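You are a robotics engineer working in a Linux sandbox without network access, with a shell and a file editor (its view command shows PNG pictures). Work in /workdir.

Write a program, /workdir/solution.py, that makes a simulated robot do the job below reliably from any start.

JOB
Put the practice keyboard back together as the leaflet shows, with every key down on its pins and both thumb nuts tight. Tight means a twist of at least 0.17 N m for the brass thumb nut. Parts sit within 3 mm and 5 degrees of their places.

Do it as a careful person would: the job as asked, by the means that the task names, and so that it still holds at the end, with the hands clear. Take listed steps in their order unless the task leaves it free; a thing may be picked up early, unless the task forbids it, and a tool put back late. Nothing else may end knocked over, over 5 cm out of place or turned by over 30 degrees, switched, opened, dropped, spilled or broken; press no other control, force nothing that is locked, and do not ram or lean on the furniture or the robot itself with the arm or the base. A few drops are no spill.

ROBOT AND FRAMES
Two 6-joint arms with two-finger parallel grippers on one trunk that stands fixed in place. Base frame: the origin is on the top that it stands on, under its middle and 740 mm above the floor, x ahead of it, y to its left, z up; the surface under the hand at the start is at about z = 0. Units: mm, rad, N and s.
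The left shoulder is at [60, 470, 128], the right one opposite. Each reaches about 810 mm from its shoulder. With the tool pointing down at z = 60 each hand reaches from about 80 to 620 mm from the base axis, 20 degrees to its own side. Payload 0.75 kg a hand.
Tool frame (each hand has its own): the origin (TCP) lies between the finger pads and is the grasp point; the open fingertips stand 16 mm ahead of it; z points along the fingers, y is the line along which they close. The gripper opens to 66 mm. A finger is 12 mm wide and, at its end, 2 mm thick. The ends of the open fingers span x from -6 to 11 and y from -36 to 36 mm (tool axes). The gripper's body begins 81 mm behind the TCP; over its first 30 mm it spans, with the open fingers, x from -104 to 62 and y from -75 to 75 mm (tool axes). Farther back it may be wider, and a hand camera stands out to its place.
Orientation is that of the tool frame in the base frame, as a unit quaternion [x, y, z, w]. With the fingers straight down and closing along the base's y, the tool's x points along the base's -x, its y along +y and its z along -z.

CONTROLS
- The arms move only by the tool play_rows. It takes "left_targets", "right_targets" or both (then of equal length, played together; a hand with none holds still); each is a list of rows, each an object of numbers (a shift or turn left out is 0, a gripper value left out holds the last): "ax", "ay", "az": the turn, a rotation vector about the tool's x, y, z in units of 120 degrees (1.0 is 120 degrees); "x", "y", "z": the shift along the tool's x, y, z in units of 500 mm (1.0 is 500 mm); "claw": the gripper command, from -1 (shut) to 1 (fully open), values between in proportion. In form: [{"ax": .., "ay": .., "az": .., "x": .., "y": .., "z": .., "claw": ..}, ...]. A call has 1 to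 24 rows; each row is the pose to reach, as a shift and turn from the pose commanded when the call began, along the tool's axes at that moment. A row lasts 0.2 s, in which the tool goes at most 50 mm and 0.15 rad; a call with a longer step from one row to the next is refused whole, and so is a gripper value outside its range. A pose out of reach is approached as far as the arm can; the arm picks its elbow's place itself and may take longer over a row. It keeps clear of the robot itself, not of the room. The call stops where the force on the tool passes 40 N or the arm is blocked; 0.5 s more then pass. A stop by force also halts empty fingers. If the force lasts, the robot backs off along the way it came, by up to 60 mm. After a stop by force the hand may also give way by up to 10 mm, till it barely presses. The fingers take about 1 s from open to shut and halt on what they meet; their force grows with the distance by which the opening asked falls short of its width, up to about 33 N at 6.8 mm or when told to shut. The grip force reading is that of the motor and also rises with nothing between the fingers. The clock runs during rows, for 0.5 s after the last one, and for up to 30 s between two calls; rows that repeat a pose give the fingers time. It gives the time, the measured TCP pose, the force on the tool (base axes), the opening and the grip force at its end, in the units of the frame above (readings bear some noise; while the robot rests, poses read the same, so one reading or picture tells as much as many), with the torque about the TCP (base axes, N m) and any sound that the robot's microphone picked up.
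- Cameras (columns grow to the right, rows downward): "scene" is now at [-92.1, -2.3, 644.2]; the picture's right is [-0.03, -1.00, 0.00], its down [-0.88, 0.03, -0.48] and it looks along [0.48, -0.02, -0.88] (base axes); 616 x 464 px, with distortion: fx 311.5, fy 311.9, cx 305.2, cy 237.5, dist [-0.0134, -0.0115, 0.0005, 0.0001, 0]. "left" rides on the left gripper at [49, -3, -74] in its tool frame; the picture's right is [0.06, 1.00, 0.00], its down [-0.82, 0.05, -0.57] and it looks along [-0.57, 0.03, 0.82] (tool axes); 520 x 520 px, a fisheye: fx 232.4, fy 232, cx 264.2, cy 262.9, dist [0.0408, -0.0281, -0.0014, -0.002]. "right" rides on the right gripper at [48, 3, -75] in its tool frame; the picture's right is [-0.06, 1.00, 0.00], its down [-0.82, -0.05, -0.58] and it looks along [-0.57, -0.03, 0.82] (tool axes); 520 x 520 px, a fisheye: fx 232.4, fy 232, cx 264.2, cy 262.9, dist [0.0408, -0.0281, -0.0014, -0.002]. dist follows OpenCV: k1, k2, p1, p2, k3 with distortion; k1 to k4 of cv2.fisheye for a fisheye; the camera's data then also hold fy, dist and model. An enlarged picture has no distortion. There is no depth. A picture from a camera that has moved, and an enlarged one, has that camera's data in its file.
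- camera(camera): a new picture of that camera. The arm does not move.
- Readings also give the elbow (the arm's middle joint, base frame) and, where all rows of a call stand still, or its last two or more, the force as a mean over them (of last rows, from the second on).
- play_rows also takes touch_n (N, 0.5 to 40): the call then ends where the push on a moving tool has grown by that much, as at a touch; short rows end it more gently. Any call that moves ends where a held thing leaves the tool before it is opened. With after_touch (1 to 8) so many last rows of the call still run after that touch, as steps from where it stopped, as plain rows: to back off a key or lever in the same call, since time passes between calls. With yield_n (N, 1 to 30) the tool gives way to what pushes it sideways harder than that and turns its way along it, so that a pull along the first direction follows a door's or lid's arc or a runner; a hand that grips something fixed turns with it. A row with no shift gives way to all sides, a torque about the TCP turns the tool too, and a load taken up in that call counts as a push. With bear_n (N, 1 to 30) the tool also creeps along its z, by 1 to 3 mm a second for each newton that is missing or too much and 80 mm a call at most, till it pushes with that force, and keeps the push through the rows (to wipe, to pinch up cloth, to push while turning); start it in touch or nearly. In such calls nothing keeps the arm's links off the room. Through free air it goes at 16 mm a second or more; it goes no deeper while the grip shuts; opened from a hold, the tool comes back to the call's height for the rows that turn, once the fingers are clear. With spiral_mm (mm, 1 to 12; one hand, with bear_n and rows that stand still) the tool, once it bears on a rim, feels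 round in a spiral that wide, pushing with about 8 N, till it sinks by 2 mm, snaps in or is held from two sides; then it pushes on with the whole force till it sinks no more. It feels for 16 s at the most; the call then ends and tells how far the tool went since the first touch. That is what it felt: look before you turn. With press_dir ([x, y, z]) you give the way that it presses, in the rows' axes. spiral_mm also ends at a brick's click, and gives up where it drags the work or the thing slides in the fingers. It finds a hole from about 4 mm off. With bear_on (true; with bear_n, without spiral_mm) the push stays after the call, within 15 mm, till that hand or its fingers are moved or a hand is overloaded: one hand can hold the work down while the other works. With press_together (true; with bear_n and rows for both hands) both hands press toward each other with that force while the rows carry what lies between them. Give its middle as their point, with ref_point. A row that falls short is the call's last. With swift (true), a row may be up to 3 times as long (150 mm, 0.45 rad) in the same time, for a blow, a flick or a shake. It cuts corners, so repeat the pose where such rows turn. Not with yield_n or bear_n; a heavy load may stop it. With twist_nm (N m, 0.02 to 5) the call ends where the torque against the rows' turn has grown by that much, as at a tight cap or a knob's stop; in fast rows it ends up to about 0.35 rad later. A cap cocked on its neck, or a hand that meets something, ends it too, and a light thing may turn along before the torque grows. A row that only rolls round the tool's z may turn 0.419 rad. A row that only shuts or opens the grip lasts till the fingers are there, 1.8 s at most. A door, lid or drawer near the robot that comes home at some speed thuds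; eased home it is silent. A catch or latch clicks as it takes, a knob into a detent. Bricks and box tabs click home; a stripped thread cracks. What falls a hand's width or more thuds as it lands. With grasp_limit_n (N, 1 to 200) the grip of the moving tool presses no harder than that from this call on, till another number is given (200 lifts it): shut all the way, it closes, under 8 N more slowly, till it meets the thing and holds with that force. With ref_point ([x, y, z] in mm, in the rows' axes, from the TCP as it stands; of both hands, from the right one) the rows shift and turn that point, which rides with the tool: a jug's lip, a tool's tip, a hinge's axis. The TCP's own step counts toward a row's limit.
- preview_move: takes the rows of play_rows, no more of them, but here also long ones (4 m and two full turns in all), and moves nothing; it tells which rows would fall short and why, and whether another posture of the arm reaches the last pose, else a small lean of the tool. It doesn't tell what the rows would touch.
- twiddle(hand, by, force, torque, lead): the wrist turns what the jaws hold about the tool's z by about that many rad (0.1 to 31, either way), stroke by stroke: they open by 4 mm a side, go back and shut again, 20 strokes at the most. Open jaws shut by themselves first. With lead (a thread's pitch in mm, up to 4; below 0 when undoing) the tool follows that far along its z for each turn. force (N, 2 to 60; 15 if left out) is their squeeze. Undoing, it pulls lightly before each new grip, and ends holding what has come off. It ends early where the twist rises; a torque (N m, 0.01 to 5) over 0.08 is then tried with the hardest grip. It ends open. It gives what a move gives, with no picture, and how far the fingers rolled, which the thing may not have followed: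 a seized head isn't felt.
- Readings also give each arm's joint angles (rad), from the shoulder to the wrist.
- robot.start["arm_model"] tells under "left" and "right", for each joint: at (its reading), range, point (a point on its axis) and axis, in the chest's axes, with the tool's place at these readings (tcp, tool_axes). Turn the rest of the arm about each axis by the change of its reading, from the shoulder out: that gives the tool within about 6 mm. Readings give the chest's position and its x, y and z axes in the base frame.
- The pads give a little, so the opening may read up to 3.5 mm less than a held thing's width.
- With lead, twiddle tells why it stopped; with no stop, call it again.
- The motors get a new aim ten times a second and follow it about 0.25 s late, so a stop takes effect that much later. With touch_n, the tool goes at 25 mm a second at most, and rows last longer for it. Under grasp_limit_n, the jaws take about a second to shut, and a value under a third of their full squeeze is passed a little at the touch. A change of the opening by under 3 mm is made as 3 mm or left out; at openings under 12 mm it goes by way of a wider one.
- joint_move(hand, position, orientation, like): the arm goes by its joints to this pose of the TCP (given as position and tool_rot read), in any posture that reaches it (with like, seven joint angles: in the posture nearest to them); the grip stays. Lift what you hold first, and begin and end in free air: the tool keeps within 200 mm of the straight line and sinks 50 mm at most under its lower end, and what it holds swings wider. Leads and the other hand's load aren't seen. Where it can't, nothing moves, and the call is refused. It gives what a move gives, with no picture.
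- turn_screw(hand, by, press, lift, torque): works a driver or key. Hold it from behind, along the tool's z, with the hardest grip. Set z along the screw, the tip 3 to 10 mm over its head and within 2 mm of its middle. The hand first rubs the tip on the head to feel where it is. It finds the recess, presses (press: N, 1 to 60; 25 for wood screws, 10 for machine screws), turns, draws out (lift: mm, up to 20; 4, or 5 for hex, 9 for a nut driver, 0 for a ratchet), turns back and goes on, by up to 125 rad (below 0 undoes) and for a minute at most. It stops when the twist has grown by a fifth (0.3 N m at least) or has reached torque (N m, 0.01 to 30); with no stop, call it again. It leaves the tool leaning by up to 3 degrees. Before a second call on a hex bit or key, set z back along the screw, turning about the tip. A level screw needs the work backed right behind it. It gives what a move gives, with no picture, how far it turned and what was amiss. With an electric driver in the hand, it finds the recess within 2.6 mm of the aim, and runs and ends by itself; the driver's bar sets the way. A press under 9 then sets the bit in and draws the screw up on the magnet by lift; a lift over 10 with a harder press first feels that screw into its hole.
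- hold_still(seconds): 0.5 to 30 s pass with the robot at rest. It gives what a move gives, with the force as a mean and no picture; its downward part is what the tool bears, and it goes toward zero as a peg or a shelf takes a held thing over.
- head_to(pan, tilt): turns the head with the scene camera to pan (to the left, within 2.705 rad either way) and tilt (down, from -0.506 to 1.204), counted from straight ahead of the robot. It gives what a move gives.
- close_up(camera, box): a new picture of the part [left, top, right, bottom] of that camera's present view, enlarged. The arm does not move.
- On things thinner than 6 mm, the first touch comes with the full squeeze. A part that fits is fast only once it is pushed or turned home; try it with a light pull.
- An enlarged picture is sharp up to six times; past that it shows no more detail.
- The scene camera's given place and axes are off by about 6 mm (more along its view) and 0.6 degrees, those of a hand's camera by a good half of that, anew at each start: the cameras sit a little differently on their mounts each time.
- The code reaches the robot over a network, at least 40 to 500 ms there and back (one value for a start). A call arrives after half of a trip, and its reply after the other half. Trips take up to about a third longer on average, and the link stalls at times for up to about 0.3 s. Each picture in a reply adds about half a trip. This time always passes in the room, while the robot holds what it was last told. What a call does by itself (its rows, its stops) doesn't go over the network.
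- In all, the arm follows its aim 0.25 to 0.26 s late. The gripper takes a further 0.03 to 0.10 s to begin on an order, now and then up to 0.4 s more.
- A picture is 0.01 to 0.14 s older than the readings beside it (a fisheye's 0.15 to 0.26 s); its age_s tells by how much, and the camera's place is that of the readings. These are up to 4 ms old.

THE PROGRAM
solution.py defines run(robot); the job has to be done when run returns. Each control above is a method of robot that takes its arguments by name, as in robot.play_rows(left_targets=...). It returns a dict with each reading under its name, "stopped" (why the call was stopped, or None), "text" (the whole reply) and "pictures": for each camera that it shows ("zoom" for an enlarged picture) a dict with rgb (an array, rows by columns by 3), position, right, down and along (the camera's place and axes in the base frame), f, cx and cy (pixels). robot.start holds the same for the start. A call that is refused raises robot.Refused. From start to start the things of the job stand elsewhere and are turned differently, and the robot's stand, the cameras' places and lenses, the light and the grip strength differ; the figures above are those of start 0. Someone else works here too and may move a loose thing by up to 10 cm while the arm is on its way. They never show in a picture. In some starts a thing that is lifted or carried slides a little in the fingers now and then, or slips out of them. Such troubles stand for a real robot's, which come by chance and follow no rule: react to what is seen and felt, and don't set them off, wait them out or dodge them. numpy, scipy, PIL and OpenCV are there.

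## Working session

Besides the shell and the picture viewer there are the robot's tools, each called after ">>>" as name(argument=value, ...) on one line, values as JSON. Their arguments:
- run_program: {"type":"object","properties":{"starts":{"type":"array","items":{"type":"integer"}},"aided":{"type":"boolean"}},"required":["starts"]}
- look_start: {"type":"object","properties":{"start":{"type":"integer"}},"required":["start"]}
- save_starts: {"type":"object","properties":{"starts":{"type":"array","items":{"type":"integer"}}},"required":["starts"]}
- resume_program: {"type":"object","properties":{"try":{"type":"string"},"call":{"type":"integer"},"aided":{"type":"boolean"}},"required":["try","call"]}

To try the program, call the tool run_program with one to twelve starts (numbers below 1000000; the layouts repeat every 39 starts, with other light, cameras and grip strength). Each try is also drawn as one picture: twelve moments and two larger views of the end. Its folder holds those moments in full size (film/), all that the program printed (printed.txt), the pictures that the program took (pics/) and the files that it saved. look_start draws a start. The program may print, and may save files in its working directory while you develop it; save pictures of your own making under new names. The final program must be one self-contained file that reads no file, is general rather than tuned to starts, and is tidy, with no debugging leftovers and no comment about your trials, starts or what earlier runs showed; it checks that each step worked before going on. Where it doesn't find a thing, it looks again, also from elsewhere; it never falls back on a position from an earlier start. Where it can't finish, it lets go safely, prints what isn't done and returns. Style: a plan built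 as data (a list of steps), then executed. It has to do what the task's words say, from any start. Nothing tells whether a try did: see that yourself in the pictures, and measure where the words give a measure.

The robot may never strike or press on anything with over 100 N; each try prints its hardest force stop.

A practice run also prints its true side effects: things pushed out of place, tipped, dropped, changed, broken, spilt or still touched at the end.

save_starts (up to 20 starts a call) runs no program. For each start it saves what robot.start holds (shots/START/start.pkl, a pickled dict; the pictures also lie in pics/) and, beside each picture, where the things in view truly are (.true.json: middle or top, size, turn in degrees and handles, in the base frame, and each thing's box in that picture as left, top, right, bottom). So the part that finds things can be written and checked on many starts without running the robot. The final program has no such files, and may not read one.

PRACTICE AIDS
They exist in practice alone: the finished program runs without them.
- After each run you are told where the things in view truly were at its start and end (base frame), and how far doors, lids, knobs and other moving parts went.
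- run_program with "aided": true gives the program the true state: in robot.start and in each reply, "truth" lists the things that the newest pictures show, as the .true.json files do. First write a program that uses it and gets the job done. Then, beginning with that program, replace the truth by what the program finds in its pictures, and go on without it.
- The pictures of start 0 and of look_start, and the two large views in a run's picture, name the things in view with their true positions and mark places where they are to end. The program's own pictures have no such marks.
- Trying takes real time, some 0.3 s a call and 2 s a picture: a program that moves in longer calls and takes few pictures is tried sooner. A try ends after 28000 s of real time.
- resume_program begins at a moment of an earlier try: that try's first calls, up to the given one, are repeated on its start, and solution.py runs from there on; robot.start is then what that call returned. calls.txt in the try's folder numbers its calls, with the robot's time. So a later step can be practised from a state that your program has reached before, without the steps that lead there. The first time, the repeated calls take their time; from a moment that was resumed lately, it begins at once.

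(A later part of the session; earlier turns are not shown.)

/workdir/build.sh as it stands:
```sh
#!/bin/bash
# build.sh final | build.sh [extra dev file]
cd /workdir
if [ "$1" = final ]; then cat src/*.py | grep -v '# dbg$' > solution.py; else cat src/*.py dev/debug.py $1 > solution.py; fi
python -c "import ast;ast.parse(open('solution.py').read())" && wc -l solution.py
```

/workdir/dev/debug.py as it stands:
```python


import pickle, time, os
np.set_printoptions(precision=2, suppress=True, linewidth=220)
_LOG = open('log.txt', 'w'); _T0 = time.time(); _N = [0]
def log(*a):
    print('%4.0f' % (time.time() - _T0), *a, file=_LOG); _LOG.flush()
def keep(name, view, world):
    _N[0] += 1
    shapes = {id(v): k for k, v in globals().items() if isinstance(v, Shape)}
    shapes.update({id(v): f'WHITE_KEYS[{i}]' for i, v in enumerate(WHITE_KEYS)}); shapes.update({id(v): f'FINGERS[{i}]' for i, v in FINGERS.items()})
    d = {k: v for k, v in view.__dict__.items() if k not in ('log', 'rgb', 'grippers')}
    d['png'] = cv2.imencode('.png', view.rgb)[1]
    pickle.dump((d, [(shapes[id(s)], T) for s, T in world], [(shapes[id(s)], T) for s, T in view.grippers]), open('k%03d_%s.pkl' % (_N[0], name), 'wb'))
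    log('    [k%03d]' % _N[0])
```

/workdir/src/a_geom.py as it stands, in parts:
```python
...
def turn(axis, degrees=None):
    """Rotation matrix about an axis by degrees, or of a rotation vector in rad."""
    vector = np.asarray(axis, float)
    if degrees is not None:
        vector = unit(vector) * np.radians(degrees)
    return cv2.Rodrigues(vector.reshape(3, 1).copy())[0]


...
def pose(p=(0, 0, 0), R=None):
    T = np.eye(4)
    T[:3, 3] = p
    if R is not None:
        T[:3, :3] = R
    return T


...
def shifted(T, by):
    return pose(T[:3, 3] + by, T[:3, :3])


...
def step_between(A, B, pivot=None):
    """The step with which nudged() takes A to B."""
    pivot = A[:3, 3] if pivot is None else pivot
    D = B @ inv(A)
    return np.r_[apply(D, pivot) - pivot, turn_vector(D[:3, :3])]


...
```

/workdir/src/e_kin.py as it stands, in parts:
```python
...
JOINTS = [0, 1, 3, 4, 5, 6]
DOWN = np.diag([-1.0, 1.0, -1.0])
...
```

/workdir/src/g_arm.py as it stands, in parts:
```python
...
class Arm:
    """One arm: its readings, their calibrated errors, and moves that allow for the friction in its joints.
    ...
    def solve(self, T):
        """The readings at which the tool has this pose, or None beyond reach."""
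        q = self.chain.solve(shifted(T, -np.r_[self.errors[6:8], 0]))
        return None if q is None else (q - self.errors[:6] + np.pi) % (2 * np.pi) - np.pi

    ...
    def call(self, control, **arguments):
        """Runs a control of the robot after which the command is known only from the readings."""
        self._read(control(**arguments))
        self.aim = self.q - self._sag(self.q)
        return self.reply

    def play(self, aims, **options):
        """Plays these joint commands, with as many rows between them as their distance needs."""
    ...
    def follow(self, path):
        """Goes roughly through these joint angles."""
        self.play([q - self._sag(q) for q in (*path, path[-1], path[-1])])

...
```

```bash
cd /workdir && sed 's/  */ /g' runs/017_start12/log.txt | awk -F'[][]' '{split($2,a," ");print $1,a[1],"|",$4,"|",$6}'
```

```text
 6 start  0. | -5.1 8.7 9.9 1.4 1.8 2.9 | -5.1 8.7 9.9 1.4 1.8 2.9
 7 back  -40. | -34.6 -7. -21.2 -42. -38.3 -33.2 |  5.4 33. 18.8 -2. 1.7 6.8
 8 up  -24. | -30.2 -6.4 -22.4 -27.5 -27.6 -29.5 | -6.2 17.6 1.6 -3.5 -3.6 -5.5
 9 up  -22. | -28.8 -6.2 -20. -24. -15.8 -27.7 | -6.8 15.8 2. -2. 6.2 -5.7
 10 up  -20. | -24.9 -6.2 -20. -24. -19.9 -25.  | -4.9 13.8 0. -4. 0.1 -5. 
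 10 up  -18. | -23.1 -6. -17.1 -20.6 -15.9 -23.1 | -5.1 12. 0.9 -2.6 2.1 -5.1
 11 up  -16. | -21.5 -5.7 -11.3 -21. -19. -21.2 | -5.5 10.3 4.7 -5. -3. -5.2
 12 up  -14. | -17.9 -5.4 -9.4 -17.3 -15.4 -18.1 | -3.9 8.6 4.6 -3.3 -1.4 -4.1
 12 up  -12. | -16.9 -3.2 -9.6 -14. -10.4 -18.  | -4.9 8.8 2.4 -2. 1.6 -6. 
 13 up  -10. | -16.2 -3. -6.7 -10.3 -8.5 -15.9 | -6.2 7. 3.3 -0.3 1.5 -5.9
 14 up  -8. | -13.3 -2.4 -3.9 -10.6 -11.2 -12.9 | -5.3 5.6 4.1 -2.6 -3.2 -4.9
 15 up  -6. |  -9.7 -1.7 0.3 -6.7 -11.3 -9.1 | -3.7 4.3 6.3 -0.7 -5.3 -3.1
 15 up  -4. | -7.5 3.4 1.3 -6.9 -5.6 -7.7 | -3.5 7.4 5.3 -2.9 -1.6 -3.7
 16 up  -2. | -6.3 6.2 0.9 -2.9 -3.9 -5.5 | -4.3 8.2 2.9 -0.9 -1.9 -3.5
 17 up  0. | -4.4 10.5 4.3 -2.9 1.3 -3.6 | -4.4 10.5 4.3 -2.9 1.3 -3.6
 18 up  2. | -2.4 11.4 3.8 -2.9 1.6 -1.6 | -4.4 9.4 1.8 -4.9 -0.4 -3.6
 19 up  4. | -1.4 11.9 7.9 0.3 0.4 -0.6 | -5.4 7.9 3.9 -3.7 -3.6 -4.6
 19 up  6. | -0.1 12.4 11.2 3.7 1.5 1.1 | -6.1 6.4 5.2 -2.3 -4.5 -4.9
 20 up  8. |  3.2 12.8 12.9 6.9 3.6 4.9 | -4.8 4.8 4.9 -1.1 -4.4 -3.1
 21 up  10. |  5.4 17.5 13.1 7. 8.4 6.6 | -4.6 7.5 3.1 -3. -1.6 -3.4
 21 up  12. |  6.5 18.2 15.9 9.1 8.9 7.9 | -5.5 6.2 3.9 -2.9 -3.1 -4.1
 23 hold  12. |  6.8 18.2 17.6 9.2 8.4 7.9 | -5.2 6.2 5.6 -2.8 -3.6 -4.1
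 25 hold  12. |  6.8 18.7 18.1 10. 8.9 7.9 | -5.2 6.7 6.1 -2. -3.1 -4.1
 26 hold  12. |  8.1 19. 18.7 9.9 9. 8.2 | -3.9 7. 6.7 -2.1 -3. -3.8
 27 down  8. |  7.7 19.8 19.6 7.2 9.9 8.2 | -0.3 11.8 11.6 -0.8 1.9 0.2
 27 down  4. |  7.8 19.9 18.5 2.9 5.9 9.9 |  3.8 15.9 14.5 -1.1 1.9 5.9
 28 down  0. |  5.1 19.6 12.8 1.4 3.3 6.2 |  5.1 19.6 12.8 1.4 3.3 6.2
 29 down  -4. |  2.4 19.8 8.9 -3.4 -6.7 3.4 |  6.4 23.8 12.9 0.6 -2.7 7.4
 30 down  -8. |  -2.4 19.1 9.2 -8.6 -12.4 -1.9 |  5.6 27.1 17.2 -0.6 -4.4 6.1
 31 down  -12. |  -5.4 18.9 -0.9 -11.8 -6.6 -4.1 |  6.6 30.9 11.1 0.2 5.4 7.9
 31 down  -16. | -12.8 18.2 -3.1 -12.1 -10.2 -11.2 |  3.2 34.2 12.9 3.9 5.8 4.8
 32 down  -20. | -14.8 15.3 -5.1 -17.3 -16.1 -13.  |  5.2 35.3 14.9 2.7 3.9 7. 
 33 down  -24. | -18.3 13.5 -13.1 -22.7 -15.9 -15.6 |  5.7 37.5 10.9 1.3 8.1 8.4
 34 down  -28. | -21.4 10. -20. -29.8 -20.7 -18.2 |  6.6 38. 8. -1.8 7.3 9.8
 35 down  -32. | -28.9 4.5 -22.4 -30.8 -26.4 -26.8 |  3.1 36.5 9.6 1.2 5.6 5.2
 37 ease  0. | -3.7 5.9 6.1 -2.7 -8.6 -0.6 | -3.7 5.9 6.1 -2.7 -8.6 -0.6
 39 ease  0. | -2.5 5.2 5.7 -2.7 -6.7 -0.8 | -2.5 5.2 5.7 -2.7 -6.7 -0.8
 42 ease  0. | -6.3 7.7 3.6 -1.8 -3.9 -4.1 | -6.3 7.7 3.6 -1.8 -3.9 -4.1
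 44 ease  0. | -4.1 7.8 3.7 -3. -3.9 -1.5 | -4.1 7.8 3.7 -3. -3.9 -1.5
 47 ease  0. | -5.3 6.5 4.6 -1.8 -6.3 -1.8 | -5.3 6.5 4.6 -1.8 -6.3 -1.8
 49 ramp  0. | -4.6 7.5 1.8 -2.2 -3.6 -1.6 | -4.6 7.5 1.8 -2.2 -3.6 -1.6
 51 ramp  0. |  -5.6 2.4 11.2 -1.7 -12.2 -1.9 |  -5.6 2.4 11.2 -1.7 -12.2 -1.9
 53 ramp  0. | -2.7 8.5 -0.6 -4.8 -1.6 -1.6 | -2.7 8.5 -0.6 -4.8 -1.6 -1.6
 55 ramp  0. | -2.3 3.1 6.5 -3. -5.3 1.2 | -2.3 3.1 6.5 -3. -5.3 1.2
 57 ramp  0. | -3.2 6.2 -0.5 -4.8 -3.5 -3.7 | -3.2 6.2 -0.5 -4.8 -3.5 -3.7
 59 step  0. | -3.8 16.2 -5.1 -1.8 3.5 -3.9 | -3.8 16.2 -5.1 -1.8 3.5 -3.9
 61 step  0. | -0.7 13. -7.5 -2.7 2. -2.1 | -0.7 13. -7.5 -2.7 2. -2.1
 63 step  0. | -2.4 8.8 -2.7 -4.5 0.3 -6.  | -2.4 8.8 -2.7 -4.5 0.3 -6. 
 64 step  0. | -4.4 6.1 8.6 -2.5 -7.2 -7.6 | -4.4 6.1 8.6 -2.5 -7.2 -7.6
 66 step  0. | -2.4 6.2 -0.9 -4.7 0.4 -3.5 | -2.4 6.2 -0.9 -4.7 0.4 -3.5
 70 shake  0. | -6.5 13.8 17.1 0.4 -5. -5.7 | -6.5 13.8 17.1 0.4 -5. -5.7
 75 shake  0. | -2.6 20. 7.5 0.3 -2.1 -1.7 | -2.6 20. 7.5 0.3 -2.1 -1.7
 79 shake  0. | -2.6 23.6 7.1 0.7 -0.4 -1.7 | -2.6 23.6 7.1 0.7 -0.4 -1.7
 83 shake  0. | -3.4 18.9 8.8 -0.2 5.1 -3.9 | -3.4 18.9 8.8 -0.2 5.1 -3.9
 87 shake  0. | -0.9 26.8 -6.3 0.1 5.1 -1.  | -0.9 26.8 -6.3 0.1 5.1 -1. 
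```

```bash
cd /workdir && cat > dev/x6.py <<'E'
def run(robot):
    A=Arm(robot,'left');ch=A.chain
    T=pose((350,90,150),turn(Z,-180)@DOWN)
    A.follow([ch.solve(T)])
    A.call(robot.joint_move,hand='left',position=T[:3,3].tolist(),orientation=Rotation.from_matrix(T[:3,:3]).as_quat().tolist());q0=A.aim=ch.solve(T)
    def rec(tag):log(tag,((A.q-A.aim)*1000).round(1),((np.array(A.reply['left_joint angles'])[JOINTS]-A.aim)*1000).round(0),step_between(ch.pose(A.aim),ch.pose(A.q))[:3].round(1),A.reply['t'])
    def to(*Ts,**kw):A.play([ch.solve(t) for t in Ts],**kw)
    rec('start');one=np.ones(6)/1000
    for k in range(3):to(T);rec('null')
    for k in range(5):to(shifted(T,[0,0,.01*k+.01]));rec('tiny')
    for k in range(6):to(T@pose(R=turn(Z*.003*(k+1))));rec('roll')
    for k in range(14):to(shifted(T,[0,0,-1-k]));rec('z1')
    T=shifted(T,[0,0,-14])
    for k in range(5):to(*[shifted(T,[0,0,-2*k-.2*i-.2]) for i in range(10)]);rec('z.2x10')
    T=shifted(T,[0,0,-10])
    for k in range(4):to(*[shifted(T,[0,0,-3*k-i-1]) for i in range(3)],touch_n=30);rec('touch')
    log(A.reply['text'])
E
./build.sh dev/x6.py
```

```text
1693 solution.py
```

>>> run_program(starts=[12], aided=true)

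```text
start 12: the program ran to its end; ended at 53 s after 40 calls; force stops 0; side effects: none; picture: runs/018_start12/film.png
truly, at the start (base frame, mm): red-dot piano key middle [431.0, 242.0, 22.0], turned 180.0 degrees; orange-dot piano key middle [485.0, -282.0, 22.0], turned 0.0 degrees; yellow-dot piano key middle [327.0, -282.0, 22.0], turned 0.0 degrees; green-dot piano key middle [480.0, 242.0, 22.0], turned 180.0 degrees; teal-dot piano key middle [336.0, 242.0, 22.0], turned 180.0 degrees; blue-dot piano key middle [379.0, -282.0, 22.0], turned 0.0 degrees; purple-dot piano key middle [392.0, 242.0, 22.0], turned 180.0 degrees; pink-dot piano key middle [433.0, -282.0, 22.0], turned 0.0 degrees; black piano key middle [290.0, 217.0, 24.0], turned 180.0 degrees; black piano key middle [247.0, 217.0, 24.0], turned 180.0 degrees; black piano key middle [204.0, 217.0, 24.0], turned 180.0 degrees; black piano key middle [282.0, -257.0, 24.0], turned 0.0 degrees; black piano key middle [237.0, -257.0, 24.0], turned 0.0 degrees; cheek block middle [477.0, 413.0, 25.0], turned -126.0 degrees; cheek block middle [425.0, -428.0, 25.0], turned -90.0 degrees; front slat middle [185.0, -20.0, 21.0], turned -90.0 degrees
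truly, at the end (base frame, mm): red-dot piano key middle [431.0, 242.0, 22.0], turned 180.0 degrees; orange-dot piano key middle [485.0, -282.0, 22.0], turned 0.0 degrees; yellow-dot piano key middle [327.0, -282.0, 22.0], turned 0.0 degrees; green-dot piano key middle [480.0, 242.0, 22.0], turned 180.0 degrees; teal-dot piano key middle [336.0, 242.0, 22.0], turned 180.0 degrees; blue-dot piano key middle [379.0, -282.0, 22.0], turned 0.0 degrees; purple-dot piano key middle [392.0, 242.0, 22.0], turned 180.0 degrees; pink-dot piano key middle [433.0, -282.0, 22.0], turned 0.0 degrees; black piano key middle [290.0, 217.0, 24.0], turned 180.0 degrees; black piano key middle [247.0, 217.0, 24.0], turned 180.0 degrees; black piano key middle [204.0, 217.0, 24.0], turned 180.0 degrees; black piano key middle [282.0, -257.0, 24.0], turned 0.0 degrees; black piano key middle [237.0, -257.0, 24.0], turned 0.0 degrees; cheek block middle [477.0, 413.0, 25.0], turned -126.0 degrees; cheek block middle [425.0, -428.0, 25.0], turned -90.0 degrees; front slat middle [185.0, -20.0, 21.0], turned -90.0 degrees
```

```bash
cd /workdir && sed 's/  */ /g' runs/018_start12/log.txt | cut -c1-200 | head -44
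```

```text
 7 start [-5.1 8.7 9.9 1.4 1.8 2.9] [-4. 8. 9. 2. 1. 3.] [ 0.2 3.3 -7.1] 8.0
 7 null [-5. 8.7 9.8 1.4 1.7 2.9] [-4. 8. 9. 2. 1. 3.] [ 0.2 3.2 -7.1] 8.9
 8 null [-5. 8.9 9.9 1.4 1.7 2.9] [-4. 8. 9. 2. 1. 3.] [ 0.2 3.2 -7.1] 9.8
 9 null [-4.9 9.6 9.2 1.4 1.8 2.9] [-4. 10. 9. 2. 1. 3.] [ 0.2 3.1 -7.3] 10.8
 10 tiny [-4.9 9.6 9.2 1.5 1.7 3. ] [-4. 10. 9. 2. 1. 3.] [ 0.2 3. -7.3] 11.7
 10 tiny [-4.9 9.8 9.2 1.5 1.6 3. ] [-4. 10. 9. 2. 1. 3.] [ 0.2 3. -7.4] 12.6
 11 tiny [-4.8 9.8 9.2 1.5 1.5 3. ] [-4. 10. 9. 2. 1. 3.] [ 0.2 3. -7.4] 13.5
 12 tiny [-4.8 9.8 9.2 1.5 1.5 3. ] [-4. 10. 9. 2. 1. 3.] [ 0.2 3. -7.4] 14.4
 12 tiny [-4.6 10.2 8.7 1.6 1.6 3. ] [-4. 10. 8. 2. 1. 3.] [ 0.2 2.8 -7.5] 15.3
 13 roll [-4.6 10.2 8.6 1.6 1.8 6. ] [-4. 10. 8. 2. 1. 6.] [ 0.2 2.8 -7.4] 16.2
 14 roll [-4.4 10.5 8.1 1.7 1.4 9.1] [-4. 10. 8. 2. 1. 9.] [ 0.2 2.6 -7.4] 17.1
 15 roll [-3.6 11.1 7.7 -1.8 -6.7 5.1] [-4. 12. 8. -2. -7. 5.] [ 1.5 1.4 -7.6] 18.1
 16 roll [-2.8 10.9 8.1 -1.7 -5. 8.3] [-3. 12. 8. -2. -6. 8.] [ 0.9 1.5 -7.6] 19.0
 16 roll [-2.7 11.1 7.8 -1.8 -1.5 5.6] [-3. 12. 8. -2. -2. 6.] [ 0.5 2. -7.6] 19.9
 17 roll [-2.9 12.1 8.1 -1.8 0.5 7.5] [-3. 12. 8. -2. 0. 7.] [ 0.3 2.4 -8.2] 20.8
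 18 z1 [-2.6 12. 5.1 0.3 3.4 -6.2] [-3. 12. 5. 0. 3. -6.] [-0. 2. -7.2] 21.7
 19 z1 [-3. 11.6 2.5 0.1 2.3 -5.8] [-3. 12. 2. 0. 2. -6.] [ 0.6 1.5 -6.3] 22.6
 20 z1 [-3.1 11.4 -0. 0.4 2.7 -5.8] [-3. 11. -0. 0. 3. -6.] [ 0.9 1.1 -5.5] 23.5
 20 z1 [-3. 11.2 -2.4 0.4 5.7 -5.8] [-3. 12. -2. 0. 6. -6.] [ 0.8 1.2 -4.7] 24.4
 21 z1 [-2.7 11. 0.7 0.6 2.6 -5.7] [-3. 11. 1. 0. 3. -6.] [ 0.6 1.1 -5.4] 25.3
 22 z1 [-2.6 10.8 -1.7 0.3 6. -5.7] [-3. 11. -2. 0. 6. -6.] [ 0.5 1.2 -4.7] 26.3
 23 z1 [-2.5 10.3 -1.6 0.1 3.9 -4.2] [-3. 11. -1. 0. 4. -4.] [ 0.8 0.9 -4.4] 27.2
 24 z1 [-2.2 10.4 0.3 0.6 4.1 -4.1] [-3. 10. 0. 0. 4. -4.] [ 0.3 1.2 -5. ] 28.1
 25 z1 [-2.1 10. -1.3 0.6 5.4 -4.1] [-3. 10. -2. 0. 5. -4.] [ 0.3 1.1 -4.4] 29.1
 25 z1 [-2.2 11. -4.2 0.2 6.5 -4.1] [-3. 11. -4. 0. 6. -4.] [ 0.7 0.8 -4. ] 30.0
 26 z1 [-2.4 13. -6.7 0.1 4.9 -4.1] [-3. 13. -7. 0. 4. -4.] [ 1.3 0.1 -4.3] 30.9
 27 z1 [-2.1 12.4 -2.2 0.2 2.8 -4.1] [-3. 12. -3. 0. 3. -4.] [ 0.8 0.6 -5.3] 31.9
 27 z1 [-2.3 11.6 0.6 0.1 1.4 -4.1] [-3. 12. 1. 0. 2. -4.] [ 0.6 0.9 -5.7] 32.8
 29 z1 [-2.3 11.3 -1.4 0.1 3. -4.1] [-3. 12. -2. 0. 3. -4.] [ 0.7 0.8 -5. ] 33.6
 31 z.2x10 [-2.1 11.3 -1.8 0.6 4.5 -4.1] [-3. 13. -2. 0. 4. -4.] [ 0.5 0.9 -4.9] 36.4
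 33 z.2x10 [-2.4 10.5 -0.2 2. 3.3 -4.2] [-3. 11. 0. 2. 3. -4.] [ 0.3 0.9 -4.9] 39.1
 35 z.2x10 [-2.3 10.2 1.7 2. 1.9 -4.2] [-3. 10. 2. 2. 2. -4.] [ 0.1 1.1 -5.3] 41.8
 37 z.2x10 [-2.4 9.6 4.2 1.7 1.6 -4.2] [-3. 10. 4. 2. 1. -4.] [-0.2 1.6 -5.8] 44.5
 40 z.2x10 [-2.3 10.5 0.7 2. 2.1 -4.2] [-3. 11. 1. 2. 2. -4.] [ 0.2 1. -5.2] 47.3
 41 touch [-2.3 9.1 -0.9 1.9 2.4 -4.2] [-3. 9. -1. 2. 2. -4.] [ 0.4 0.7 -4.1] 48.6
 42 touch [-2.4 9. -1.2 1.9 4.1 -4.2] [-3. 9. -1. 2. 4. -4.] [ 0.2 1. -3.9] 49.9
 43 touch [-2.2 8.6 0.2 1.9 3.3 -4.2] [-3. 9. -0. 2. 3. -4.] [ 0. 1.1 -4.2] 51.2
 44 touch [-2.4 8.1 -0.8 2.2 2.9 -4.2] [-3. 8. -1. 2. 3. -4.] [ 0.3 0.8 -3.6] 52.5
 44 t: 52.5
left_position: [350.2, 90.9, 110.4]
left_tool_rot: [1.0, -0.001, -0.004, -0.003]
left_ft_force: [0.0, -0.5, 2.7]
left_wrist_torque: [0.05, 0.01, -0.04]
left_finger_gap: 66.0
```

```bash
cd /workdir && grep -v '\[k[0-9]*\]$' runs/016_start12/log.txt | sed 's/  */ /g' | awk '/seating the white key C/{s=1} s' | grep -E 'lined|lowered|SEATED|==|route|glide|grip|TROUBLE|travel' | cut -c1-150 | tail -n +15 | head -60;  grep -n 'k0[0-9][0-9]\]' runs/016_start12/log.txt | tail -3
```

```text
 319 lined 1.34 -0.6 0.1 [-0.88 0.74 -0.29]
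 329 lined 1.19 -0.7 -0.3 [-0.73 0.79 -0.49]
 340 lined 0.98 0.7 0.8 [-0.81 0.46 0.76]
 351 lined 0.70 0.9 1.2 [0.55 0.24 1.03]
 353 glide left [-0.57 0.03 0.53] [ 0. 0.02 -0.03] [ 0.78 -1.53 0.77 0.3 1.04 0.14] F [0.8, -0.9, 1.4]
 354 lowered 0.58 -0.1 0.5 [-0.26 0.31 0.15]
 358 glide left [-0.64 0.02 -0.3 ] [0.05 0.01 0.03] [ 1.15 -0.5 1.9 -0.37 -0.61 1.76] F [1.5, -0.2, 2.4]
 359 lowered 0.85 -0.8 -0.4 [-0.66 0.4 -0.59]
 361 grip left 19.1 18.9 0.1 None
 363 glide left [-2.18 1.56 -1.51] [0.52 0.28 0.01] [ 2.26 -0.48 5.96 -1.42 4.72 2.79] F [1.1, -0.5, -3.1]
 364 grip left 50 49.9 0.1 None
 365 SEATED white key C 0.91 [ 0.68 -0.89 -0.45]
 365 == seating the white key D t 268.9 171.7
 365 route white key D 1.8 [('right', array([-62., 0., 9.]), array([ 0.3, -0. , -1. ]), 0)]
 365 travel left [280. 470. 280.] via 2 margin 2.0 q [ 0.04 -0.48 1.85 0. 1.72 0.04]
 372 travel right [ 491. -340. 95.] via 2 margin 7.0 q [0.15 0.3 1.64 0.32 1.14 1.59]
 376 grip right 48.1 48.0 0.1 None
 378 grip right 31.1 31.0 0.1 None
 378 travel right [ 491. -332. 66.] via 0 margin 3.8 q [0.17 0.35 1.68 0.32 1.06 1.59]
 390 glide right [-0.34 -0.13 -0.07] [ 0.08 -0.01 0.17] [-0.86 -0.56 1.51 2.02 -0.11 -5.1 ] F [0.9, -1.3, 1.6]
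 395 grip right 0 11.8 33.2 None
 401 glide right [-2.68 0.5 -2.95] [-0.28 0.49 0.25] [ 3.67 2.31 6.27 -3.5 0.6 0.95] F [-0.3, 0.1, -4.9]
 402 route white key D 0.0 [('right', array([-61., 0., 8.]), array([ 0.3, -0. , -1. ]), 0)]
 402 travel right [339. 48. 120.] via 4 margin 2.5 q [ 1.15 0.78 0.75 -0.21 1.49 -2.01]
 422 lined 2.27 5.1 6.3 [-1.09 1.9 5.61]
 433 lined 0.54 -0.6 0.8 [ 0.21 0.2 -0.01]
 445 lined 0.51 2.2 2.2 [ 0.08 -0.12 2.19]
 447 glide right [-0.16 0.63 1.1 ] [0.06 0.06 0.1 ] [ 0.2 1.45 -6.5 1.63 3.96 -2.74] F [1.6, 0.7, 1.1]
 448 lowered 1.07 0.9 1.4 [-0.08 0.63 1.09]
 456 glide right [0.37 0.13 2.03] [-0.02 -0.08 -0.01] [-0.03 -0.18 -6.26 -1.07 6.1 -1.28] F [1.0, 0.7, 2.6]
 458 lowered 1.16 1.9 1.9 [0.23 0.77 1.9 ]
 462 grip right 19.1 18.9 0.0 None
 463 glide right [-1.05 -0.52 -2.89] [-0.38 0.38 -0.1 ] [ 0.26 5.63 -1.9 3.48 5.27 0.4 ] F [0.8, 0.6, -3.0]
 465 grip right 50 49.9 0.0 None
 466 SEATED white key D 0.90 [0.95 0.01 1.38]
 466 == seating the white key E t 277.5 355.3
 466 route white key E 0.8 [('right', array([-40., 0., 9.]), array([ 0.3, -0. , -1. ]), 0)]
 466 travel right [ 338. -318. 95.] via 2 margin 2.0 q [ 0.31 -0.13 2.21 0.33 0.97 1.71]
 477 grip right 48.1 49.9 0.0 None
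 479 grip right 31.1 30.7 0.0 None
 479 travel right [ 338. -312. 65.] via 0 margin 2.6 q [ 0.34 -0.07 2.26 0.36 0.85 1.69]
 489 glide right [-0.77 -0.56 -1.03] [-0.03 0.41 0.1 ] [-2.43 3.82 -0.47 2.19 4.76 -4.59] F [1.4, -0.1, 2.6]
 493 grip right 0 11.8 33.2 None
 499 glide right [-1.91 -0.11 -1.01] [-0.33 0.47 0.08] [ 3.61 1.83 0.75 -4.66 5.89 6.54] F [0.0, -0.3, -4.9]
 500 route white key E 0.0 [('right', array([-41., 0., 9.]), array([ 0.3, 0. , -1. ]), 0)]
 500 travel right [361. 19. 120.] via 2 margin 2.5 q [ 1.09 0.68 0.94 -0.2 1.38 -2.05]
 522 lined 2.42 4.8 8.0 [0.19 1.96 6.62]
 533 lined 1.14 -3.3 -2.1 [-0.76 -0.72 -2.74]
 544 lined 1.24 0.8 1.0 [0.82 0.83 0.86]
 555 lined 0.99 -1.3 -0.2 [ 0.55 -0.4 -0.78]
 566 lined 1.38 -0.4 -0.2 [ 1.3 0.2 -0.29]
 578 lined 1.83 -2.2 -2.0 [ 0.59 -1.14 -2.07]
 588 TROUBLE the white key E could not be lined up
 588 == seating the white key E t 277.5 464.3
 588 route white key E 0.0 [('right', array([-41., -0., 8.]), array([ 0.3, -0. , -1. ]), 0)]
 588 travel right [361. 18. 119.] via 0 margin 2.0 q [ 1.09 0.68 0.93 -0.2 1.39 -2.04]
 594 lined 0.59 3.3 4.6 [ 0.01 -0.4 3.85]
 605 lined 1.15 -0.4 -0.1 [-0.2 0.96 -0.3 ]
 615 lined 0.45 -0.5 -0.2 [ 0.36 -0.17 -0.36]
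 619 glide right [1.36 2.66 5.82] [ 0.66 -0.38 -0.06] [ 0.27 -0.62 -17.14 -0.71 4.66 0.23] F [0.5, 0.7, 3.6]
365: 666     [k058]
372: 674     [k059]
379: 685     [k060]
```

```bash
cd /workdir && ls && ls src dev runs && wc -l src/* && cat build.sh && cat src/a_geom.py src/b_shape.py
```

```text
build.sh
dev
listodd.py
mont.py
pics
runs
shots
show.py
solution.py
src
start0
dev:
ba.py
ba2.py
ba3.py
ba4.py
base.py
cal1.py
cal2.py
debug.py
e1.py
e2.py
e3.py
grid.py
lib.py
pm.py
t1.py
tv.py
x0.py
x1.py
x2.py
x3.py
x4.py
x5.py
x6.py

runs:
002_start1
004_start1
005_start1
006_start1
007_start1
008_start1
009_start1
010_start1
011_start1
012_start1
013_start12
013_start35
014_start35
015_start0
015_start17
015_start2
015_start26
015_start28
015_start8
016_start12
017_start12
018_start12

src:
a_geom.py
b_shape.py
c_parts.py
cg_grip.py
d_fit.py
e_kin.py
f_find.py
g_arm.py
h_bench.py
i_route.py
j_skills.py
k_plan.py
  160 src/a_geom.py
  181 src/b_shape.py
  120 src/c_parts.py
   48 src/cg_grip.py
  155 src/d_fit.py
   79 src/e_kin.py
  194 src/f_find.py
  149 src/g_arm.py
  169 src/h_bench.py
  169 src/i_route.py
  213 src/j_skills.py
   24 src/k_plan.py
 1661 total
#!/bin/bash
# build.sh final | build.sh [extra dev file]
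cd /workdir
if [ "$1" = final ]; then cat src/*.py | grep -v '# dbg$' > solution.py; else cat src/*.py dev/debug.py $1 > solution.py; fi
python -c "import ast;ast.parse(open('solution.py').read())" && wc -l solution.py
"""Reassembles the practice keyboard in the order of its leaflet.

Every part and the key frame are known as small solid models.  Their poses are
measured by fitting the models' edges to the pictures of the head and hand
cameras; the soft arms are steered by those measurements.
"""
from collections import namedtuple
from functools import cache
from itertools import product
from operator import itemgetter

import cv2
import numpy as np
from scipy.optimize import least_squares, linprog
from scipy.spatial.transform import Rotation

# ---------------------------------------------------------------- geometry

X, Y, Z = np.eye(3)
first = itemgetter(0)


def turn(axis, degrees=None):
    """Rotation matrix about an axis by degrees, or of a rotation vector in rad."""
    vector = np.asarray(axis, float)
    if degrees is not None:
        vector = unit(vector) * np.radians(degrees)
    return cv2.Rodrigues(vector.reshape(3, 1).copy())[0]


def turn_vector(R):
    return Rotation.from_matrix(R).as_rotvec()


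def unit(v):
    v = np.asarray(v, float)
    return v / np.maximum(np.linalg.norm(v, axis=-1, keepdims=True), 1e-12)


def pose(p=(0, 0, 0), R=None):
    T = np.eye(4)
    T[:3, 3] = p
    if R is not None:
        T[:3, :3] = R
    return T


def inv(T):
    return pose(-T[:3, :3].T @ T[:3, 3], T[:3, :3].T)


def apply(T, points):
    return np.asarray(points, float) @ T[:3, :3].T + T[:3, 3]


def shifted(T, by):
    return pose(T[:3, 3] + by, T[:3, :3])


def nudged(T, step, pivot):
    """T after a shift step[:3] and a turn step[3:] about the pivot."""
    R = turn(step[3:])
    return pose(R @ (T[:3, 3] - pivot) + pivot + step[:3], R @ T[:3, :3])


def step_between(A, B, pivot=None):
    """The step with which nudged() takes A to B."""
    pivot = A[:3, 3] if pivot is None else pivot
    D = B @ inv(A)
    return np.r_[apply(D, pivot) - pivot, turn_vector(D[:3, :3])]


def apart(A, B):
    """Distance in mm and angle in degrees between two poses."""
    step = step_between(A, B)
    return np.linalg.norm(step[:3]), np.degrees(np.linalg.norm(step[3:]))


def blend(A, B, share):
    return nudged(A, step_between(A, B) * share, A[:3, 3])


def heading(v):
    return np.degrees(np.arctan2(v[1], v[0]))


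def spread(mm, degrees):
    """Standard deviations of a pose: three shifts and three turns."""
    return np.r_[np.broadcast_to(mm, 3), np.radians(np.broadcast_to(degrees, 3))]


class View:
    """One picture with its lens, the pose of its camera and the grippers as they stood when it was taken."""

    def __init__(self, picture):
        axes = np.array([picture['right'], picture['down'], picture['along']], float).T
        u, _, vt = np.linalg.svd(axes)
        self.T, self.grippers = pose(picture['position'], u @ vt), []
        self.f = np.array([picture['f'], picture.get('fy', picture['f'])], float)
        self.c = np.array([picture['cx'], picture['cy']], float)
        self.model = picture.get('model')
        self.k = picture.get('dist')
        self.rgb = np.asarray(picture['rgb'])
        self.size = np.array(self.rgb.shape[1::-1])
        self.log = np.log(cv2.GaussianBlur(self.rgb.astype(np.float32), (0, 0), 0.7) + 14)

    def _bend(self, r):
        k, r2 = self.k, r * r
        if self.model == 'fisheye':
            return 1 + r2 * (k[0] + r2 * (k[1] + r2 * (k[2] + r2 * k[3])))
        return 1 + r2 * (k[0] + r2 * k[1])

    def _skew(self, p):
        r2 = np.sum(p * p, -1, keepdims=True)
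        t = np.array([self.k[3], self.k[2]])
        return 2 * p * (p @ t)[..., None] + r2 * t

    def project(self, points):
        q = (np.asarray(points, float) - self.T[:3, 3]) @ self.T[:3, :3]
        if self.model == 'fisheye':
            r = np.hypot(q[..., 0], q[..., 1])
            angle = np.minimum(np.arctan2(r, q[..., 2]), 1.5)
            p = q[..., :2] * (angle * self._bend(angle) / np.maximum(r, 1e-9))[..., None]
        else:
            p = np.clip(q[..., :2] / np.maximum(q[..., 2:], 1e-3), -20, 20)
            if self.model:
                r = np.minimum(np.linalg.norm(p, axis=-1), 1.6)
                p = p * self._bend(r)[..., None] + self._skew(p)
        return p * self.f + self.c

    def rays(self, pixels):
        bent = (np.asarray(pixels, float) - self.c) / self.f
        p = bent
        if self.model:
            for _ in range(6):
                r = np.minimum(np.linalg.norm(p, axis=-1), 1.5)
                p = (bent if self.model == 'fisheye' else bent - self._skew(p)) / self._bend(r)[..., None]
        if self.model == 'fisheye':
            angle = np.linalg.norm(p, axis=-1, keepdims=True)
            d = np.concatenate([unit(p) * np.sin(angle), np.cos(angle)], -1)
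        else:
            d = unit(np.concatenate([p, np.ones_like(p[..., :1])], -1))
        return d @ self.T[:3, :3].T

    def on_level(self, pixels, z):
        d = self.rays(pixels)
        return self.T[:3, 3] + d * ((z - self.T[2, 3]) / np.minimum(d[..., 2:], -1e-3))

    def shows(self, pixels, margin=2):
        inside = np.all((pixels > margin) & (pixels < self.size - 1 - margin), -1)
        if self.model == 'fisheye':
            inside &= np.linalg.norm(pixels - self.c, axis=-1) < self.size[0] / 2 - 6 - margin
        return inside

    def colours(self, pixels):
        """Log colours at pixels of shape (n, m, 2)."""
        grid = np.asarray(pixels, np.float32)
        return cv2.remap(self.log, grid[..., 0], grid[..., 1], cv2.INTER_LINEAR, borderMode=cv2.BORDER_REPLICATE)


# ------------------------------------------------------------ solid models

PAINT = {
    'wood': (201, 180, 137), 'ivory': (232, 229, 219), 'ebony': (49, 48, 49), 'lead': (150, 152, 156),
    'hole': (60, 48, 30), 'pit': (32, 20, 16), 'walnut': (103, 77, 66), 'felt': (135, 56, 58), 'green': (54, 79, 61),
    'brass': (150, 117, 55), 'steel': (130, 92, 78), 'mat': (110, 110, 110), 'table': (182, 156, 116),
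    'crimson': (137, 63, 66), 'dowel': (185, 150, 112), 'robot': (44, 44, 45), 'paper': (190, 188, 184),
    'red': (179, 110, 107), 'orange': (219, 156, 126), 'yellow': (227, 204, 125), 'leaf': (116, 152, 118),
    'teal': (110, 160, 158), 'blue': (110, 127, 176), 'purple': (146, 132, 168), 'pink': (221, 158, 177),
}
SIDE_SHADE = 0.52

Solid = namedtuple('Solid', 'corners round top side sharp')


def box(x, y, z, top, side=None, sharp=1.0, taper=None):
    """A block between the limits x, y and z; taper gives other limits x and y at its upper end.

    sharp weighs its edges in a fit.
    """
    ends = ((x, y), taper or (x, y))
    corners = [[[(sorted(ends[k][0])[i], sorted(ends[k][1])[j], z[k]) for k in (0, 1)] for j in (0, 1)] for i in (0, 1)]
    return Solid(np.array(corners, float), False, top, side or top, sharp)


def rod(x, y, radius, z, top, side=None, sharp=1.0):
    """An upright cylinder."""
    return box((x - radius, x + radius), (y - radius, y + radius), z, top, side, sharp)._replace(round=True)


def within(corners, share):
    """Points at these shares of the way through a block, along each of its axes."""
    weights = np.stack([1 - share, share], -1)
    return np.einsum('ni,nj,nk,ijkc->nc', *weights.transpose(1, 0, 2), corners)


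class Shape:
    """Blocks and upright cylinders, with sample points along their edges."""

    def __init__(self, solids):
        self.solids = solids
        corners = np.array([s.corners for s in solids])
        self.round = np.array([s.round for s in solids])
        self.paint = np.array([[PAINT[s.side], PAINT[s.top]] for s in solids], float)
        self.sharp = np.array([s.sharp for s in solids])
        self.centre = corners.mean((1, 2, 3))
        self.radius = (corners[:, 1, 0, 0, 0] - corners[:, 0, 0, 0, 0]) / 2
        faces = np.stack([corners.take(end, axis).reshape(-1, 4, 3) for axis in (1, 2, 3) for end in (0, 1)], 1)
        normals = unit(np.cross(faces[:, :, 3] - faces[:, :, 0], faces[:, :, 2] - faces[:, :, 1]))
        self.normals = normals * np.sign(np.sum(normals * (faces.mean(2) - self.centre[:, None]), 2))[..., None]
        self.levels = np.sum(self.normals * faces.mean(2), 2)
        self.low, self.high = corners.min((1, 2, 3)), corners.max((1, 2, 3))
        self.bounds = np.array([self.low.min(0), self.high.max(0)])
        self.corners = np.array([[self.bounds[i, 0], self.bounds[j, 1], self.bounds[k, 2]]
                                 for i in (0, 1) for j in (0, 1) for k in (0, 1)])
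        self.middle = self.bounds.mean(0)
        rows = [row for i in range(len(solids)) if solids[i].sharp for row in self._edge_samples(i)]
        self.owner, self.edge, self.points, self.along, self.face_a, self.face_b = (
            map(np.array, zip(*rows)) if rows else [None] * 6)

    def _edge_samples(self, i):
        corners = self.solids[i].corners
        size = np.ptp(corners.reshape(8, 3), axis=0)
        ends = (1,) if size[2] < 0.3 else (0, 1)
        if self.round[i]:
            count = int(max(10, size[0] * 2))
            for a in np.arange(count) * 2 * np.pi / count:
                out = np.array([np.cos(a), np.sin(a), 0])
                for e in ends:
                    point = self.centre[i] + self.radius[i] * out + (e - 0.5) * size[2] * Z
                    yield i, 12 + e, point, np.cross(Z, out), out, (2 * e - 1) * Z
            for height in np.arange(0.75, size[2], 1.5):
                yield from ((i, 14 + e, self.centre[i] + (height - size[2] / 2) * Z, Z, 0 * Z, 0 * Z) for e in (0, 1))
            return
        for axis in np.flatnonzero(size >= 1):
            b, c = (axis + 1) % 3, (axis + 2) % 3
            count = int(np.clip(size[axis] / 1.2, 3, 12 + size[axis] / 3))
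            for e, (sb, sc) in enumerate(((0, 0), (0, 1), (1, 0), (1, 1))):
                share = np.zeros((count, 3))
                share[:, axis], share[:, b], share[:, c] = (np.arange(count) + 0.8) / (count + 0.6), sb, sc
                if axis == 2 or share[0, 2] in ends:
                    points = within(corners, share)
                    along, one, two = unit(points[1] - points[0]), self.normals[i, 2 * b + sb], self.normals[i, 2 * c + sc]
                    yield from ((i, 4 * axis + e, point, along, one, two) for point in points)

    def edge_points(self, eye):
        """Edge samples as seen from eye, and which of them face it."""
        points = self.points.copy()
        sight = eye - points
        facing = (np.sum(sight * self.face_a, 1) > 0) | (np.sum(sight * self.face_b, 1) > 0)
        rim = np.flatnonzero(self.edge >= 14)
        radius = self.radius[self.owner[rim]]
        flat = sight[rim] * [1, 1, 0]
        cos = np.minimum(radius / np.maximum(np.linalg.norm(flat, axis=1), 1e-6), 1)
        sin = np.sqrt(1 - cos ** 2) * (2 * self.edge[rim] - 29)
        points[rim] += radius[:, None] * (cos[:, None] * unit(flat) + sin[:, None] * np.cross(Z, unit(flat)))
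        facing[rim] = cos < 0.5
        return points, facing

    def skin(self, spacing):
        """Points all over the surface."""
        found = []
        for solid in self.solids:
            size = np.ptp(solid.corners.reshape(8, 3), axis=0)
            if size[2] > 0.3:
                share = np.stack(np.meshgrid(*(np.linspace(0, 1, int(s / spacing) + 2) for s in size)), -1).reshape(-1, 3)
                share = share[(np.abs(share - 0.5) == 0.5).any(1)]
                if solid.round:
                    share[:, :2] = 0.5 + (share[:, :2] - 0.5) / np.maximum(1, 2 * np.hypot(*(share[:, :2] - 0.5).T))[:, None]
                found.append(within(solid.corners, share))
        return np.vstack(found)

    def patches(self, spacing):
        """Points on the outside of the shape, with their normals and the names of their paints."""
        found = []
        for axis in range(3):
            lines = [np.linspace(lo, hi, 2 * int((hi - lo) / spacing + 1) + 1)[1::2] for lo, hi in self.bounds.T]
            lines[axis] = self.middle[axis]
            grid = np.stack(np.meshgrid(*lines), -1).reshape(-1, 3)
            for eye in self.middle + 1e4 * np.outer((1, -1), np.eye(3)[axis]):
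                rays = unit(grid - eye)
                depth, solid, normal = self.hit(eye, rays)
                found += [(eye + d * ray, n, self.solids[i].top if n[2] > 0.9 else self.solids[i].side)
                          for d, ray, i, n in zip(depth, rays, solid, normal) if d < np.inf]
        return [np.array(column) for column in zip(*found)]

    def distance(self, points, far=25.0):
        """How far each point lies outside the shape, negative inside; exact before a face, and at most far."""
        result = np.full(len(points), far)
        near = np.flatnonzero(np.all((points > self.bounds[0] - far) & (points < self.bounds[1] + far), 1))
        if len(near):
            p = points[near]
            close = np.all((self.low < p.max(0) + far) & (self.high > p.min(0) - far), 1)
            over = self.normals[close].transpose(1, 0, 2) @ p.T - self.levels[close].T[..., None]
            rods = close & self.round
            over[:4, self.round[close]] = np.linalg.norm(p[:, :2] - self.centre[rods, None, :2], axis=2) - self.radius[rods, None]
            result[near] = over.max(0).min(0, initial=far)
        return result

    def hit(self, eye, rays):
        """Distance, solid and face normal where each ray first meets the shape."""
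        depth, solid, normal = np.full(len(rays), np.inf), np.zeros(len(rays), int), np.zeros((len(rays), 3))
        slope = 1 / np.where(np.abs(rays) < 1e-9, 1e-9, rays)
        a, b = (self.bounds[0] - eye) * slope, (self.bounds[1] - eye) * slope
        near = np.flatnonzero(np.maximum(np.minimum(a, b).max(1), 0) < np.maximum(a, b).min(1))
        if not len(near):
            return depth, solid, normal
        d = rays[near]
        pace = self.normals.transpose(1, 0, 2) @ d.T
        pace[np.abs(pace) < 1e-9] = 1e-9
        t = (self.levels - self.normals @ eye).T[..., None] / pace
        enter, leave = np.where(pace < 0, t, -np.inf), np.where(pace > 0, t, np.inf)
        if self.round.any():
            centre = self.centre[self.round, :2] - eye[:2]
            flat = np.maximum(np.sum(d[:, :2] ** 2, 1), 1e-12)
            closest = centre @ d[:, :2].T / flat
            room = closest ** 2 - (np.sum(centre ** 2, 1) - self.radius[self.round] ** 2)[:, None] / flat
            half = np.where(room > 0, np.sqrt(np.abs(room)), -1)
            enter[:4, self.round], leave[:4, self.round] = closest - half, closest + half
        t = enter.max(0)
        t[(t >= leave.min(0)) | (t <= 0)] = np.inf
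        nearest, rows = t.argmin(0), np.arange(len(near))
        depth[near], solid[near] = t[nearest, rows], nearest
        normal[near] = self.normals[nearest, enter[:, nearest, rows].argmax(0)]
        return depth, solid, normal


def trace(world, eye, rays):
    """Distance, body, solid and log colour of what each ray meets in a list of (shape, pose)."""
    depth = np.full(len(rays), np.inf)
    body, solid = np.full(len(rays), -1), np.zeros(len(rays), int)
    colour = np.tile(np.array(PAINT['table'], float), (len(rays), 1))
    for index, (shape, T) in enumerate(world):
        t, which, normal = shape.hit(apply(inv(T), eye), rays @ T[:3, :3])
        won = np.flatnonzero(t < depth)
        depth[won], body[won], solid[won] = t[won], index, which[won]
        light = SIDE_SHADE + (1 - SIDE_SHADE) * np.clip(normal[won] @ T[2, :3], 0, 1)
        colour[won] = shape.paint[which[won], (normal[won, 2] > 0.9).astype(int)] * light[:, None]
    return depth, body, solid, np.log(colour + 14)
```

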